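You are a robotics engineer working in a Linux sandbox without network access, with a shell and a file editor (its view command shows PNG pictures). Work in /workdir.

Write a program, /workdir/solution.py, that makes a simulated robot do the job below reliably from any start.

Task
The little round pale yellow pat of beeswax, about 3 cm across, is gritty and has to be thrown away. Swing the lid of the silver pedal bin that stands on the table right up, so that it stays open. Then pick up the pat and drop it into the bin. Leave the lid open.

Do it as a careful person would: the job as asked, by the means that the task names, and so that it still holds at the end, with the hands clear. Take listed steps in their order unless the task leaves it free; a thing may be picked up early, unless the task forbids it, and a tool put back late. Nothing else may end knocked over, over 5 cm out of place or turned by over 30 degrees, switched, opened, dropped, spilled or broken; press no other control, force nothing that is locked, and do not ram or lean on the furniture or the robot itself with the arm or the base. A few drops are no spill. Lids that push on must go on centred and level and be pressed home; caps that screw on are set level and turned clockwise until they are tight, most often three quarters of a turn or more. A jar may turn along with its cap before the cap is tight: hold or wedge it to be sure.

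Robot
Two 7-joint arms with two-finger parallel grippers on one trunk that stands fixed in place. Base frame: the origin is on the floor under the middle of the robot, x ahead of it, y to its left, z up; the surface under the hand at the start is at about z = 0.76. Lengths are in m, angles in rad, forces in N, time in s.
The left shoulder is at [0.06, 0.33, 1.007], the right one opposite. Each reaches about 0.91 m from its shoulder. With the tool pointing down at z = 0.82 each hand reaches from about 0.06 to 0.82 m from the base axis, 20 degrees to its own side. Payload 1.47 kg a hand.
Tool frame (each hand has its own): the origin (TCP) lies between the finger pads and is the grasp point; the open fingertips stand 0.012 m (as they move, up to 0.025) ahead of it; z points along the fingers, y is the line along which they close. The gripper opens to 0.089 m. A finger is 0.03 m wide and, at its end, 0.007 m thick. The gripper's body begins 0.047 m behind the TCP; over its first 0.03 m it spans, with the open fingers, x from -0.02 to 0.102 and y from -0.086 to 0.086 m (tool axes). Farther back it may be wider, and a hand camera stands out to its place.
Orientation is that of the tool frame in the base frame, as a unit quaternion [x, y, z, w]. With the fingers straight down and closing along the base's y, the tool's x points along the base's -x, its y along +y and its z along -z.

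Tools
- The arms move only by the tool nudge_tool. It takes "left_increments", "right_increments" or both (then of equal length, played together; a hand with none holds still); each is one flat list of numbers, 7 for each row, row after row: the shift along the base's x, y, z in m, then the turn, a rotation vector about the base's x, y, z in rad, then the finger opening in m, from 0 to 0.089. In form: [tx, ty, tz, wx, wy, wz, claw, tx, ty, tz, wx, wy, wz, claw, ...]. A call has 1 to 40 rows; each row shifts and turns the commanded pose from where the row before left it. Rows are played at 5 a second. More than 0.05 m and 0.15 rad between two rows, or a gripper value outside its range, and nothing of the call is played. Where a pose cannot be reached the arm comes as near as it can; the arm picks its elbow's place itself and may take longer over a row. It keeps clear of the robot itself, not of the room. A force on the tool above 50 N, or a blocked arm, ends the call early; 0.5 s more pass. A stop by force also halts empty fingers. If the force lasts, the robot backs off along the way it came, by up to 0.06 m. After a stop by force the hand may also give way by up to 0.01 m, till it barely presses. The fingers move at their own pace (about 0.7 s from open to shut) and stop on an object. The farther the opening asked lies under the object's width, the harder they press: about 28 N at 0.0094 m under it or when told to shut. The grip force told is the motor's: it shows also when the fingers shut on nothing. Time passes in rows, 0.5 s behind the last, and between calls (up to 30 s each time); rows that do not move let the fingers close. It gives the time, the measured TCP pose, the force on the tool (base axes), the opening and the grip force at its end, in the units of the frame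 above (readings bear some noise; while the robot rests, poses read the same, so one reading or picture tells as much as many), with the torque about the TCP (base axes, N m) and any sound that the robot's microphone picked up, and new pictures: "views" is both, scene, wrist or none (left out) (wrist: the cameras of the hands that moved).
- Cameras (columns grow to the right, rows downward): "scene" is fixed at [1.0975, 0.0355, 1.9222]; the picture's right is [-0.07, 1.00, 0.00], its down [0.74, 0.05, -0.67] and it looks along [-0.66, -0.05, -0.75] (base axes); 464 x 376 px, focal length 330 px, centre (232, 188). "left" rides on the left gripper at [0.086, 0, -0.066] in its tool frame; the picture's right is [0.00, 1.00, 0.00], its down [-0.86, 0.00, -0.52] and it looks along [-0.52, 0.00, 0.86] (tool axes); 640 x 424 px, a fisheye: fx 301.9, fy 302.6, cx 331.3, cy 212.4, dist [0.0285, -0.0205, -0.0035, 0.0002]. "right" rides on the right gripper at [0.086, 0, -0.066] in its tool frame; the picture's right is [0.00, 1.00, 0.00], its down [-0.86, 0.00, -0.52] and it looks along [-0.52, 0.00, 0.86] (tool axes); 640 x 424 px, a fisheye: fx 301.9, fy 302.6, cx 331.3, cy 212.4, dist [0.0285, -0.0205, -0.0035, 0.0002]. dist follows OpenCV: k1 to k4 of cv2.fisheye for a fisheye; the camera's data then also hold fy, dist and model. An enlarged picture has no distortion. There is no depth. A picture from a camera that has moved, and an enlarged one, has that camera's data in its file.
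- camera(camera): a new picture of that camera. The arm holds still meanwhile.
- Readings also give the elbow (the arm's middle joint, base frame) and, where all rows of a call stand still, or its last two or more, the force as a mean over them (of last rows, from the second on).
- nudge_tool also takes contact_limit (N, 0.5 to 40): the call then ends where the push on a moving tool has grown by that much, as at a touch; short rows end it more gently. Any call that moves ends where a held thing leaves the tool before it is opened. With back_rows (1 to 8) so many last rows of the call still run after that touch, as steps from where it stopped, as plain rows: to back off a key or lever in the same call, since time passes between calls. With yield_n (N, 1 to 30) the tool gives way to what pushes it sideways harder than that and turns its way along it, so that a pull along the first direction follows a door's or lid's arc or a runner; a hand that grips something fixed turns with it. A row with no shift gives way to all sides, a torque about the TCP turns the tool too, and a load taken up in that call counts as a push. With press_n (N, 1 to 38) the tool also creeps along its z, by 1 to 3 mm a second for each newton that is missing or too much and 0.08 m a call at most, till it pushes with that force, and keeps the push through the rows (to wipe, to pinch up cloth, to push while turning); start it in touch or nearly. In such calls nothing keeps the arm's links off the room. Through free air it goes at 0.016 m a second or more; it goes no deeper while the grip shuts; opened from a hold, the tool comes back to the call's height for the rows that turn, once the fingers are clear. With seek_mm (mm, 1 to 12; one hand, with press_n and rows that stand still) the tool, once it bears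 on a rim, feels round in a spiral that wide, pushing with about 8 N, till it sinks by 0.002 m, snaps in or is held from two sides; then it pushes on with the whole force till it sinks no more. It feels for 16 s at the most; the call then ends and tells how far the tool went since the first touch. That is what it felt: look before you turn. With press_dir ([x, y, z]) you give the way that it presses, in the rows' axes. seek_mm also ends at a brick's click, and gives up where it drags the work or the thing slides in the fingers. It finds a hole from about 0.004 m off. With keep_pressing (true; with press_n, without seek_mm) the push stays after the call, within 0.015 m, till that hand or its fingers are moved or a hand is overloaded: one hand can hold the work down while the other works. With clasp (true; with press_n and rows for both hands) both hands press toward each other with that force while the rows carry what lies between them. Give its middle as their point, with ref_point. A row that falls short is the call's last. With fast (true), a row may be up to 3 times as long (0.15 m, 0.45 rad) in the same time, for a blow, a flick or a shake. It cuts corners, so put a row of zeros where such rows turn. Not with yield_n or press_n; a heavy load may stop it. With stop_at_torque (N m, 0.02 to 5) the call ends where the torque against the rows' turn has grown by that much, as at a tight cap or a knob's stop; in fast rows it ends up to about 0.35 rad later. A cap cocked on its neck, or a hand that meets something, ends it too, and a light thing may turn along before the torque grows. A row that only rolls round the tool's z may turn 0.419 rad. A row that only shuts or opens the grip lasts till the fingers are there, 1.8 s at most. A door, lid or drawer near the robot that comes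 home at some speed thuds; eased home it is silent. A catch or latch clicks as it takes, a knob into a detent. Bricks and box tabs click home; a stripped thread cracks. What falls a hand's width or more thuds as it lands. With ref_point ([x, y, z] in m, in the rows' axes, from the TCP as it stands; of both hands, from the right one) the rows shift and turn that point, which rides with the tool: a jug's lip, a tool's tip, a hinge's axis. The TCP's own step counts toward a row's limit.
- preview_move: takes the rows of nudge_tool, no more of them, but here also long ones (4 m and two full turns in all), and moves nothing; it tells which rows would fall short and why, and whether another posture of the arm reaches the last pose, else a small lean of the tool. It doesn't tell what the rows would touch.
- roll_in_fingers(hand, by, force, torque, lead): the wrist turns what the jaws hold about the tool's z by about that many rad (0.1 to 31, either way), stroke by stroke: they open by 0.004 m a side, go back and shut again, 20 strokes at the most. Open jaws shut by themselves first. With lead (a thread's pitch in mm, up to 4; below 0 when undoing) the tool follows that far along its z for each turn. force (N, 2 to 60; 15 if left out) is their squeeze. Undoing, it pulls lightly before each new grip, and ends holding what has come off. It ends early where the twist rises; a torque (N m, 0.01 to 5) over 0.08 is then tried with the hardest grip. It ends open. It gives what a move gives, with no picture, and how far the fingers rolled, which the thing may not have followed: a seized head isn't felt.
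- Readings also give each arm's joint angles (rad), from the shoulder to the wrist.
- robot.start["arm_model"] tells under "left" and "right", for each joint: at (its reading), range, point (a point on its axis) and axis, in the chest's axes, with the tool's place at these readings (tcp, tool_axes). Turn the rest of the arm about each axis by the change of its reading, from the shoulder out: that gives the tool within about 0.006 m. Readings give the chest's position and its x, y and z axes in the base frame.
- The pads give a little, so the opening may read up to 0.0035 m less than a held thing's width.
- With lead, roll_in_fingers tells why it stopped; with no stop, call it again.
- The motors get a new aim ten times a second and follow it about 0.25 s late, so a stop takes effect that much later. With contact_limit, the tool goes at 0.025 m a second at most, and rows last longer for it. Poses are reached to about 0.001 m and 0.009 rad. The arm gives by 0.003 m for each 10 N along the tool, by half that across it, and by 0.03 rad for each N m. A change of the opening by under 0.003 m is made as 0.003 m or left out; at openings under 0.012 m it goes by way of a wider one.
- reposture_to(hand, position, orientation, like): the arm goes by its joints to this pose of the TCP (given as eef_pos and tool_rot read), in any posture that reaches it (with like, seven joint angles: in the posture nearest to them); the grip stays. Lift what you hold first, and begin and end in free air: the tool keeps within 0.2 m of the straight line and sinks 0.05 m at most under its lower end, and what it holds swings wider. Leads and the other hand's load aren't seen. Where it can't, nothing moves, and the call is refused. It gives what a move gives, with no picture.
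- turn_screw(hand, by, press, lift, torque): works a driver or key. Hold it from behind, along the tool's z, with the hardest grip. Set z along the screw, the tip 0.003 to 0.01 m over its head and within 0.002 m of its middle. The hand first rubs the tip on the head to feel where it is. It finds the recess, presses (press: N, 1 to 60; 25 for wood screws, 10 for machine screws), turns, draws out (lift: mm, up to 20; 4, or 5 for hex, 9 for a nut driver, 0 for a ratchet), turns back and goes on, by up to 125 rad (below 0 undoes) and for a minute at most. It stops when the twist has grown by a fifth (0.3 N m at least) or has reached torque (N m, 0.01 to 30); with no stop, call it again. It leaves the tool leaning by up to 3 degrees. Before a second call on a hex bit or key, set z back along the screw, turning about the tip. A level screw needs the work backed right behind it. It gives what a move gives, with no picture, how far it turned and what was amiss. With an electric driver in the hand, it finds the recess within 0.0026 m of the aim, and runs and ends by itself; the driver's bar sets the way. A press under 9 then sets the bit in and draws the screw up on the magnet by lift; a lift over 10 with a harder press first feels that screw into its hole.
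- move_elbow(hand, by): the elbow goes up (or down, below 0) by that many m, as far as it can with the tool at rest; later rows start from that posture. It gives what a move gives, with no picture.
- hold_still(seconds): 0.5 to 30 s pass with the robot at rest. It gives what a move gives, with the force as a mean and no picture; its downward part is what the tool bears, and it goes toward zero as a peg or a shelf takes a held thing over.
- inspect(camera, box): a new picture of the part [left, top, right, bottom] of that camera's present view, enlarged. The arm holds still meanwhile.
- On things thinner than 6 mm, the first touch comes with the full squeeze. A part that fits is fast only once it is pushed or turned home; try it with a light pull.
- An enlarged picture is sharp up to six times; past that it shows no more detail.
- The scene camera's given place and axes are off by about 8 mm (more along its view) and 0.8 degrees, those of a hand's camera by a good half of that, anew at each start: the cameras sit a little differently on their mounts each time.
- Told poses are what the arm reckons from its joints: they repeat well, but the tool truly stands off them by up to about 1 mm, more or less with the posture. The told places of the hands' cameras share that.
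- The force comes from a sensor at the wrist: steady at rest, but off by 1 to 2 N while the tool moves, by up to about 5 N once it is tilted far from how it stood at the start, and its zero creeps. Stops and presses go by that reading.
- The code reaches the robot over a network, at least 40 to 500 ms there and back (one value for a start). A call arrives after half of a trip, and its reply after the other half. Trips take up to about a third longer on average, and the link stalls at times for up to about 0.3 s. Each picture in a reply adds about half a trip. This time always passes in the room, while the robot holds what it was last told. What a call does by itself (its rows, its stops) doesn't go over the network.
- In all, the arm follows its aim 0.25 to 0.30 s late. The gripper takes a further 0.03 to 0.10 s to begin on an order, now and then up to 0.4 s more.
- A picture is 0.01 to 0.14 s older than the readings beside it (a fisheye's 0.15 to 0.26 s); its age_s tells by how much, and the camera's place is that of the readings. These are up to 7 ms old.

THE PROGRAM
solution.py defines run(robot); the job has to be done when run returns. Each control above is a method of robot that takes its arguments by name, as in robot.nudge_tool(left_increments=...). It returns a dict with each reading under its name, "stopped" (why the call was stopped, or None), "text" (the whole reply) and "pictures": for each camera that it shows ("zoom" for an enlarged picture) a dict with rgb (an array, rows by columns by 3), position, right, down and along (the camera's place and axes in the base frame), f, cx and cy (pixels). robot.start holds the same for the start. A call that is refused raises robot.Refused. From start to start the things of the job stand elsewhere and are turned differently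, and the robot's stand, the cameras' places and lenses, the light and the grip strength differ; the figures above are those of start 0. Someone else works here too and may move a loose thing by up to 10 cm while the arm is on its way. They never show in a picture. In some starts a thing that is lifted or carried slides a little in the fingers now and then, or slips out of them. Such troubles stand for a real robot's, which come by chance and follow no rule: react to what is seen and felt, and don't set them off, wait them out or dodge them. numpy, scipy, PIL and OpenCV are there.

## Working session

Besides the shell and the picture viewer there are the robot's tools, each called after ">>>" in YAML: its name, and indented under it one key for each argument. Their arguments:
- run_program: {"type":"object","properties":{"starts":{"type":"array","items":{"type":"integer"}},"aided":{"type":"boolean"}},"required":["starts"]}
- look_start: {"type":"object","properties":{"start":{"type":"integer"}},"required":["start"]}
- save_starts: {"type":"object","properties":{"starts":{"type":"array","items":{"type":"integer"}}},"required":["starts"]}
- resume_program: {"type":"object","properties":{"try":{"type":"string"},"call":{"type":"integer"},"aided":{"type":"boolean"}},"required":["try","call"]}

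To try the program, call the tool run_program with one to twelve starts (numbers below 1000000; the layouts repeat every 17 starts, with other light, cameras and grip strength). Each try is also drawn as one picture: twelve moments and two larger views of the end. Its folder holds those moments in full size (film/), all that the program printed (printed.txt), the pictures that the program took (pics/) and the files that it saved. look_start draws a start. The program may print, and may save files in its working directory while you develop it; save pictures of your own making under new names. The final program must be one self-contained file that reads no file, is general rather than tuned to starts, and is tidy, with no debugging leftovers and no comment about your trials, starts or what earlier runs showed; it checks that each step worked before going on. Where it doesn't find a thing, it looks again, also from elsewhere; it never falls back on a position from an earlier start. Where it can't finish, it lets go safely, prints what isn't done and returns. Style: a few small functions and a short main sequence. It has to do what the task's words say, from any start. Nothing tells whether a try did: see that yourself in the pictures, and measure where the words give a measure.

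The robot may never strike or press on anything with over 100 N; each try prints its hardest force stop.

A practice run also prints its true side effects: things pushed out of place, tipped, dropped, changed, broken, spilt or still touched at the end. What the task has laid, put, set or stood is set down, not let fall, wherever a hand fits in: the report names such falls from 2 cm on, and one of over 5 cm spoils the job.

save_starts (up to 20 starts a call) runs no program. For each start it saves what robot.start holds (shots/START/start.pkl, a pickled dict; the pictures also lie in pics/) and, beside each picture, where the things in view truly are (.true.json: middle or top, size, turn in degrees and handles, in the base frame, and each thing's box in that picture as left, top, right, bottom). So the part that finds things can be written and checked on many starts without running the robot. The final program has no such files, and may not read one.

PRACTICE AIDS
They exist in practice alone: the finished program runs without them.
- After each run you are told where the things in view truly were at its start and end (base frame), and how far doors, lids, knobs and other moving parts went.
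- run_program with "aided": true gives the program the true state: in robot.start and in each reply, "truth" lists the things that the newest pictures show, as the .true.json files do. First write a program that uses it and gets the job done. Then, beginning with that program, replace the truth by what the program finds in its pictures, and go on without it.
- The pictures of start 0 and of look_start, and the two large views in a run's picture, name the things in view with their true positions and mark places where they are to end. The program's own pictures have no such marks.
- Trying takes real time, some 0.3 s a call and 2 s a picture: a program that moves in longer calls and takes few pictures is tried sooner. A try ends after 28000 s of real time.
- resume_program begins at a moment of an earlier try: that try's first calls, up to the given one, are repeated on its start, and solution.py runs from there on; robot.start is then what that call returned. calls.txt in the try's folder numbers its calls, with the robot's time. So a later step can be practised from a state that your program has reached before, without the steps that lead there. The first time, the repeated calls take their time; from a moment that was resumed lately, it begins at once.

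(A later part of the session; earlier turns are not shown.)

>>> run_program:
  starts: [300,301,302,303,304,305,306,307,308,309,310,311]
  aided: false

```text
start 300: the program ran to its end; ended at 119 s after 42 calls; force stops 0; side effects: none; picture: runs/023_start300/film.png
truly, at the start (base frame, m): bin lid middle [0.526, -0.096, 1.123], turned to -0.0 degrees (shut 0.0, open 94.0); pat of beeswax middle [0.769, 0.123, 0.769], turned -125.0 degrees; bin middle [0.526, -0.095, 0.932], turned -18.0 degrees
truly, at the end (base frame, m): bin lid middle [0.572, 0.046, 1.234], turned to 94.0 degrees (shut 0.0, open 94.0); pat of beeswax middle [0.556, -0.191, 0.794], turned -74.0 degrees; bin middle [0.526, -0.095, 0.932], turned -18.0 degrees
truly, parts that move: bin lid turns from 0 (shut) to 94 (open) degrees: -0 at the start, -0 to 94 on the way, 94 at the end; bin pedal turns from 0 (shut) to 6 (open) degrees: -0 at the start, -0 to -0 on the way, -0 at the end
Done: the lid is up and the pat is in the bin.

start 301: the program ran to its end; ended at 110 s after 43 calls; force stops 0; side effects: none; picture: runs/023_start301/film.png
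truly, at the start (base frame, m): bin lid middle [0.471, -0.133, 1.123], turned to -0.0 degrees (shut 0.0, open 94.0); pat of beeswax middle [0.719, 0.223, 0.769], turned -125.0 degrees; bin middle [0.472, -0.132, 0.932], turned -49.0 degrees; bin pedal middle [0.358, -0.23, 0.799], turned to -0.0 degrees (shut 0.0, open 6.0)
truly, at the end (base frame, m): bin lid middle [0.584, -0.035, 1.234], turned to 94.0 degrees (shut 0.0, open 94.0); pat of beeswax middle [0.47, -0.154, 0.788], turned -34.0 degrees; bin middle [0.472, -0.131, 0.932], turned -50.0 degrees
truly, parts that move: bin lid turns from 0 (shut) to 94 (open) degrees: -0 at the start, -0 to 94 on the way, 94 at the end; bin pedal turns from 0 (shut) to 6 (open) degrees: -0 at the start, -0 to -0 on the way, -0 at the end
Done: the lid is up and the pat is in the bin.

start 302: the program ran to its end; ended at 106 s after 43 calls; force stops 0; side effects: none; picture: runs/023_start302/film.png
truly, at the start (base frame, m): bin lid middle [0.503, -0.124, 1.123], turned to -0.0 degrees (shut 0.0, open 94.0); pat of beeswax middle [0.719, 0.223, 0.769], turned -125.0 degrees; bin middle [0.504, -0.125, 0.932], turned -121.0 degrees
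truly, at the end (base frame, m): bin lid middle [0.631, -0.201, 1.234], turned to 94.0 degrees (shut 0.0, open 94.0); pat of beeswax middle [0.538, -0.21, 0.794], turned 108.0 degrees; bin middle [0.504, -0.125, 0.932], turned -121.0 degrees
truly, parts that move: bin lid turns from 0 (shut) to 94 (open) degrees: -0 at the start, -0 to 94 on the way, 94 at the end; bin pedal turns from 0 (shut) to 6 (open) degrees: -0 at the start, -0 to -0 on the way, -0 at the end
Done: the lid is up and the pat is in the bin.

start 303: the program ran to its end; ended at 106 s after 42 calls; force stops 0; side effects: none; picture: runs/023_start303/film.png
truly, at the start (base frame, m): bin lid middle [0.491, -0.065, 1.123], turned to -0.0 degrees (shut 0.0, open 94.0); pat of beeswax middle [0.719, 0.223, 0.769], turned -125.0 degrees; bin middle [0.491, -0.064, 0.932], turned -16.0 degrees
truly, at the end (base frame, m): bin lid middle [0.532, 0.078, 1.234], turned to 94.0 degrees (shut 0.0, open 94.0); pat of beeswax middle [0.495, -0.145, 0.788], turned -42.0 degrees; bin middle [0.491, -0.064, 0.932], turned -16.0 degrees
truly, parts that move: bin lid turns from 0 (shut) to 94 (open) degrees: -0 at the start, -0 to 94 on the way, 94 at the end; bin pedal turns from 0 (shut) to 6 (open) degrees: -0 at the start, -0 to -0 on the way, -0 at the end
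Done: the lid is up and the pat is in the bin.

start 304: the program ran to its end; ended at 107 s after 43 calls; force stops 0; side effects: none; picture: runs/023_start304/film.png
truly, at the start (base frame, m): bin lid middle [0.55, -0.062, 1.123], turned to -0.0 degrees (shut 0.0, open 94.0); pat of beeswax middle [0.769, 0.273, 0.769], turned -125.0 degrees; bin middle [0.551, -0.062, 0.932], turned -92.0 degrees
truly, at the end (base frame, m): bin lid middle [0.699, -0.066, 1.234], turned to 94.0 degrees (shut 0.0, open 94.0); pat of beeswax middle [0.544, -0.072, 0.788], turned -39.0 degrees; bin middle [0.551, -0.062, 0.932], turned -92.0 degrees
truly, parts that move: bin lid turns from 0 (shut) to 94 (open) degrees: -0 at the start, -0 to 94 on the way, 94 at the end; bin pedal turns from 0 (shut) to 6 (open) degrees: -0 at the start, -0 to -0 on the way, -0 at the end
Done: the lid is up and the pat is in the bin.

start 305: the program ran to its end; ended at 104 s after 43 calls; force stops 0; side effects: none; picture: runs/023_start305/film.png
truly, at the start (base frame, m): bin lid middle [0.521, -0.075, 1.123], turned to -0.0 degrees (shut 0.0, open 94.0); pat of beeswax middle [0.769, 0.173, 0.769], turned -125.0 degrees; bin middle [0.522, -0.075, 0.932], turned -110.0 degrees
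truly, at the end (base frame, m): bin lid middle [0.661, -0.127, 1.234], turned to 94.0 degrees (shut 0.0, open 94.0); pat of beeswax middle [0.535, -0.039, 0.794], turned 64.0 degrees; bin middle [0.522, -0.075, 0.932], turned -111.0 degrees
truly, parts that move: bin lid turns from 0 (shut) to 94 (open) degrees: -0 at the start, -0 to 94 on the way, 94 at the end; bin pedal turns from 0 (shut) to 6 (open) degrees: -0 at the start, -0 to -0 on the way, -0 at the end
Done: the lid is up and the pat is in the bin.

start 306: the program ran to its end; ended at 116 s after 43 calls; force stops 0; side effects: none; picture: runs/023_start306/film.png
truly, at the start (base frame, m): bin lid middle [0.508, -0.119, 1.123], turned to -0.0 degrees (shut 0.0, open 94.0); pat of beeswax middle [0.719, 0.173, 0.769], turned -125.0 degrees; bin middle [0.508, -0.12, 0.932], turned -154.0 degrees
truly, at the end (base frame, m): bin lid middle [0.572, -0.254, 1.234], turned to 94.0 degrees (shut 0.0, open 94.0); pat of beeswax middle [0.514, -0.112, 0.788], turned -52.0 degrees; bin middle [0.508, -0.121, 0.932], turned -154.0 degrees
truly, parts that move: bin lid turns from 0 (shut) to 94 (open) degrees: -0 at the start, -0 to 94 on the way, 94 at the end; bin pedal turns from 0 (shut) to 6 (open) degrees: -0 at the start, -0 to -0 on the way, -0 at the end
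Done: the lid is up and the pat is in the bin.

start 307: the program ran to its end; ended at 108 s after 43 calls; force stops 0; side effects: none; picture: runs/023_start307/film.png
truly, at the start (base frame, m): bin lid middle [0.501, -0.1, 1.123], turned to -0.0 degrees (shut 0.0, open 94.0); pat of beeswax middle [0.769, 0.173, 0.769], turned -125.0 degrees; bin middle [0.502, -0.1, 0.932], turned -74.0 degrees
truly, at the end (base frame, m): bin lid middle [0.644, -0.06, 1.234], turned to 94.0 degrees (shut 0.0, open 94.0); pat of beeswax middle [0.515, -0.128, 0.788], turned -49.0 degrees; bin middle [0.502, -0.1, 0.932], turned -74.0 degrees
truly, parts that move: bin lid turns from 0 (shut) to 94 (open) degrees: -0 at the start, -0 to 94 on the way, 94 at the end; bin pedal turns from 0 (shut) to 6 (open) degrees: -0 at the start, -0 to -0 on the way, -0 at the end
Done: the lid is up and the pat is in the bin.

start 308: the program ran to its end; ended at 105 s after 42 calls; force stops 0; side effects: none; picture: runs/023_start308/film.png
truly, at the start (base frame, m): bin lid middle [0.469, 0.002, 1.123], turned to -0.0 degrees (shut 0.0, open 94.0); pat of beeswax middle [0.669, 0.273, 0.769], turned -125.0 degrees; bin middle [0.469, 0.003, 0.932], turned -11.0 degrees
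truly, at the end (base frame, m): bin lid middle [0.496, 0.148, 1.234], turned to 94.0 degrees (shut 0.0, open 94.0); pat of beeswax middle [0.56, -0.018, 0.788], turned -20.0 degrees; bin middle [0.469, 0.003, 0.932], turned -11.0 degrees
truly, parts that move: bin lid turns from 0 (shut) to 94 (open) degrees: -0 at the start, -0 to 94 on the way, 94 at the end; bin pedal turns from 0 (shut) to 6 (open) degrees: -0 at the start, -0 to -0 on the way, -0 at the end; left eye shield of the buffer turns from 0 (shut) to 95 (open) degrees: -0 at the start, -0 to -0 on the way, -0 at the end
Done: the lid is up and the pat is in the bin.

start 309: the program ran to its end; ended at 102 s after 43 calls; force stops 0; side effects: none; picture: runs/023_start309/film.png
truly, at the start (base frame, m): bin lid middle [0.503, -0.109, 1.123], turned to -0.0 degrees (shut 0.0, open 94.0); pat of beeswax middle [0.719, 0.123, 0.769], turned -125.0 degrees; bin middle [0.504, -0.11, 0.932], turned -151.0 degrees
truly, at the end (base frame, m): bin lid middle [0.575, -0.24, 1.234], turned to 94.0 degrees (shut 0.0, open 94.0); pat of beeswax middle [0.602, -0.101, 0.788], turned -150.0 degrees; bin middle [0.504, -0.11, 0.932], turned -151.0 degrees
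truly, parts that move: bin lid turns from 0 (shut) to 94 (open) degrees: -0 at the start, -0 to 94 on the way, 94 at the end; bin pedal turns from 0 (shut) to 6 (open) degrees: -0 at the start, -0 to -0 on the way, -0 at the end
Done: the lid is up and the pat is in the bin.

start 310: the program ran to its end; ended at 107 s after 43 calls; force stops 0; side effects: none; picture: runs/023_start310/film.png
truly, at the start (base frame, m): bin lid middle [0.535, -0.164, 1.123], turned to -0.0 degrees (shut 0.0, open 94.0); pat of beeswax middle [0.719, 0.123, 0.769], turned -125.0 degrees; bin middle [0.536, -0.164, 0.932], turned -82.0 degrees
truly, at the end (base frame, m): bin lid middle [0.683, -0.144, 1.234], turned to 94.0 degrees (shut 0.0, open 94.0); pat of beeswax middle [0.489, -0.136, 0.788], turned 132.0 degrees; bin middle [0.536, -0.164, 0.932], turned -82.0 degrees
truly, parts that move: bin lid turns from 0 (shut) to 94 (open) degrees: -0 at the start, -0 to 94 on the way, 94 at the end; bin pedal turns from 0 (shut) to 6 (open) degrees: -0 at the start, -0 to -0 on the way, -0 at the end; head of the work lamp turns from -30 (shut) to 20 (open) degrees: 0 at the start, 0 to 0 on the way, 0 at the end; left eye shield of the buffer turns from 0 (shut) to 95 (open) degrees: -0 at the start, -0 to -0 on the way, -0 at the end
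Done: the lid is up and the pat is in the bin.

start 311: the program ran to its end; ended at 118 s after 43 calls; force stops 0; side effects: none; picture: runs/023_start311/film.png
truly, at the start (base frame, m): bin lid middle [0.496, -0.09, 1.123], turned to -0.0 degrees (shut 0.0, open 94.0); pat of beeswax middle [0.719, 0.323, 0.769], turned -125.0 degrees; bin middle [0.496, -0.091, 0.932], turned -167.0 degrees
truly, at the end (base frame, m): bin lid middle [0.529, -0.235, 1.234], turned to 94.0 degrees (shut 0.0, open 94.0); pat of beeswax middle [0.498, -0.101, 0.788], turned 1.0 degrees; bin middle [0.496, -0.091, 0.932], turned -167.0 degrees
truly, parts that move: bin lid turns from 0 (shut) to 94 (open) degrees: -0 at the start, -0 to 94 on the way, 94 at the end; bin pedal turns from 0 (shut) to 6 (open) degrees: -0 at the start, -0 to -0 on the way, -0 at the end; left eye shield of the buffer turns from 0 (shut) to 95 (open) degrees: -0 at the start, -0 to -0 on the way, -0 at the end
Done: the lid is up and the pat is in the bin.
```

```bash
cd /workdir && cmp solution.py runs/023_start311/solution.py && cmp solution.py runs/020_start200/solution.py && echo "same file as in all unaided runs"; grep -nE 'dbg|truth|open\(|pickle|np\.load|imread|imwrite|sleep' solution.py; grep -nE '^\s*#|^import|^from' solution.py; grep -n 'print(' solution.py; for d in runs/015_* runs/019_*; do echo "$d: $(tail -1 $d/printed.txt | cut -c1-90)"; done
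```

```text
same file as in all unaided runs
2:import contextlib
3:import itertools
5:import cv2
6:import numpy as np
7:from scipy import ndimage
8:from scipy.spatial.transform import Rotation as Rot
52:# ---------------------------------------------------------------- cameras
121:# ---------------------------------------------------------------- hands
208:# ---------------------------------------------------------------- the bin
357:# ---------------------------------------------------------------- opening the lid
425:# ---------------------------------------------------------------- finding the pat
518:# ---------------------------------------------------------------- throwing the pat away
711:        print(f"Looking into the bin: {trouble}")
733:            print(f"Trying again: {trouble}")
758:                print("Done: the lid is up and the pat is in the bin.")
763:        print(f"Not done: {left_to_do} ({trouble}).")
runs/015_start112: Done: the lid is up and the pat is in the bin.
runs/015_start113: Done: the lid is up and the pat is in the bin.
runs/015_start114: Done: the lid is up and the pat is in the bin.
runs/015_start115: Done: the lid is up and the pat is in the bin.
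runs/015_start116: Done: the lid is up and the pat is in the bin.
runs/015_start117: Done: the lid is up and the pat is in the bin.
runs/015_start118: Not done: the pat is not in the bin (neither hand could find it or bring it there).
runs/015_start119: Done: the lid is up and the pat is in the bin.
runs/015_start120: Done: the lid is up and the pat is in the bin.
runs/015_start121: Not done: the pat is not in the bin (the left hand stopped short: the place is out of reac
runs/019_start139: Done: the lid is up and the pat is in the bin.
runs/019_start140: Done: the lid is up and the pat is in the bin.
runs/019_start141: Done: the lid is up and the pat is in the bin.
runs/019_start142: Done: the lid is up and the pat is in the bin.
runs/019_start143: Done: the lid is up and the pat is in the bin.
runs/019_start144: Done: the lid is up and the pat is in the bin.
runs/019_start145: Done: the lid is up and the pat is in the bin.
runs/019_start147: Done: the lid is up and the pat is in the bin.
runs/019_start150: Done: the lid is up and the pat is in the bin.
runs/019_start155: Not done: the pat is not seen in the bin (neither hand could find it or bring it there).
```

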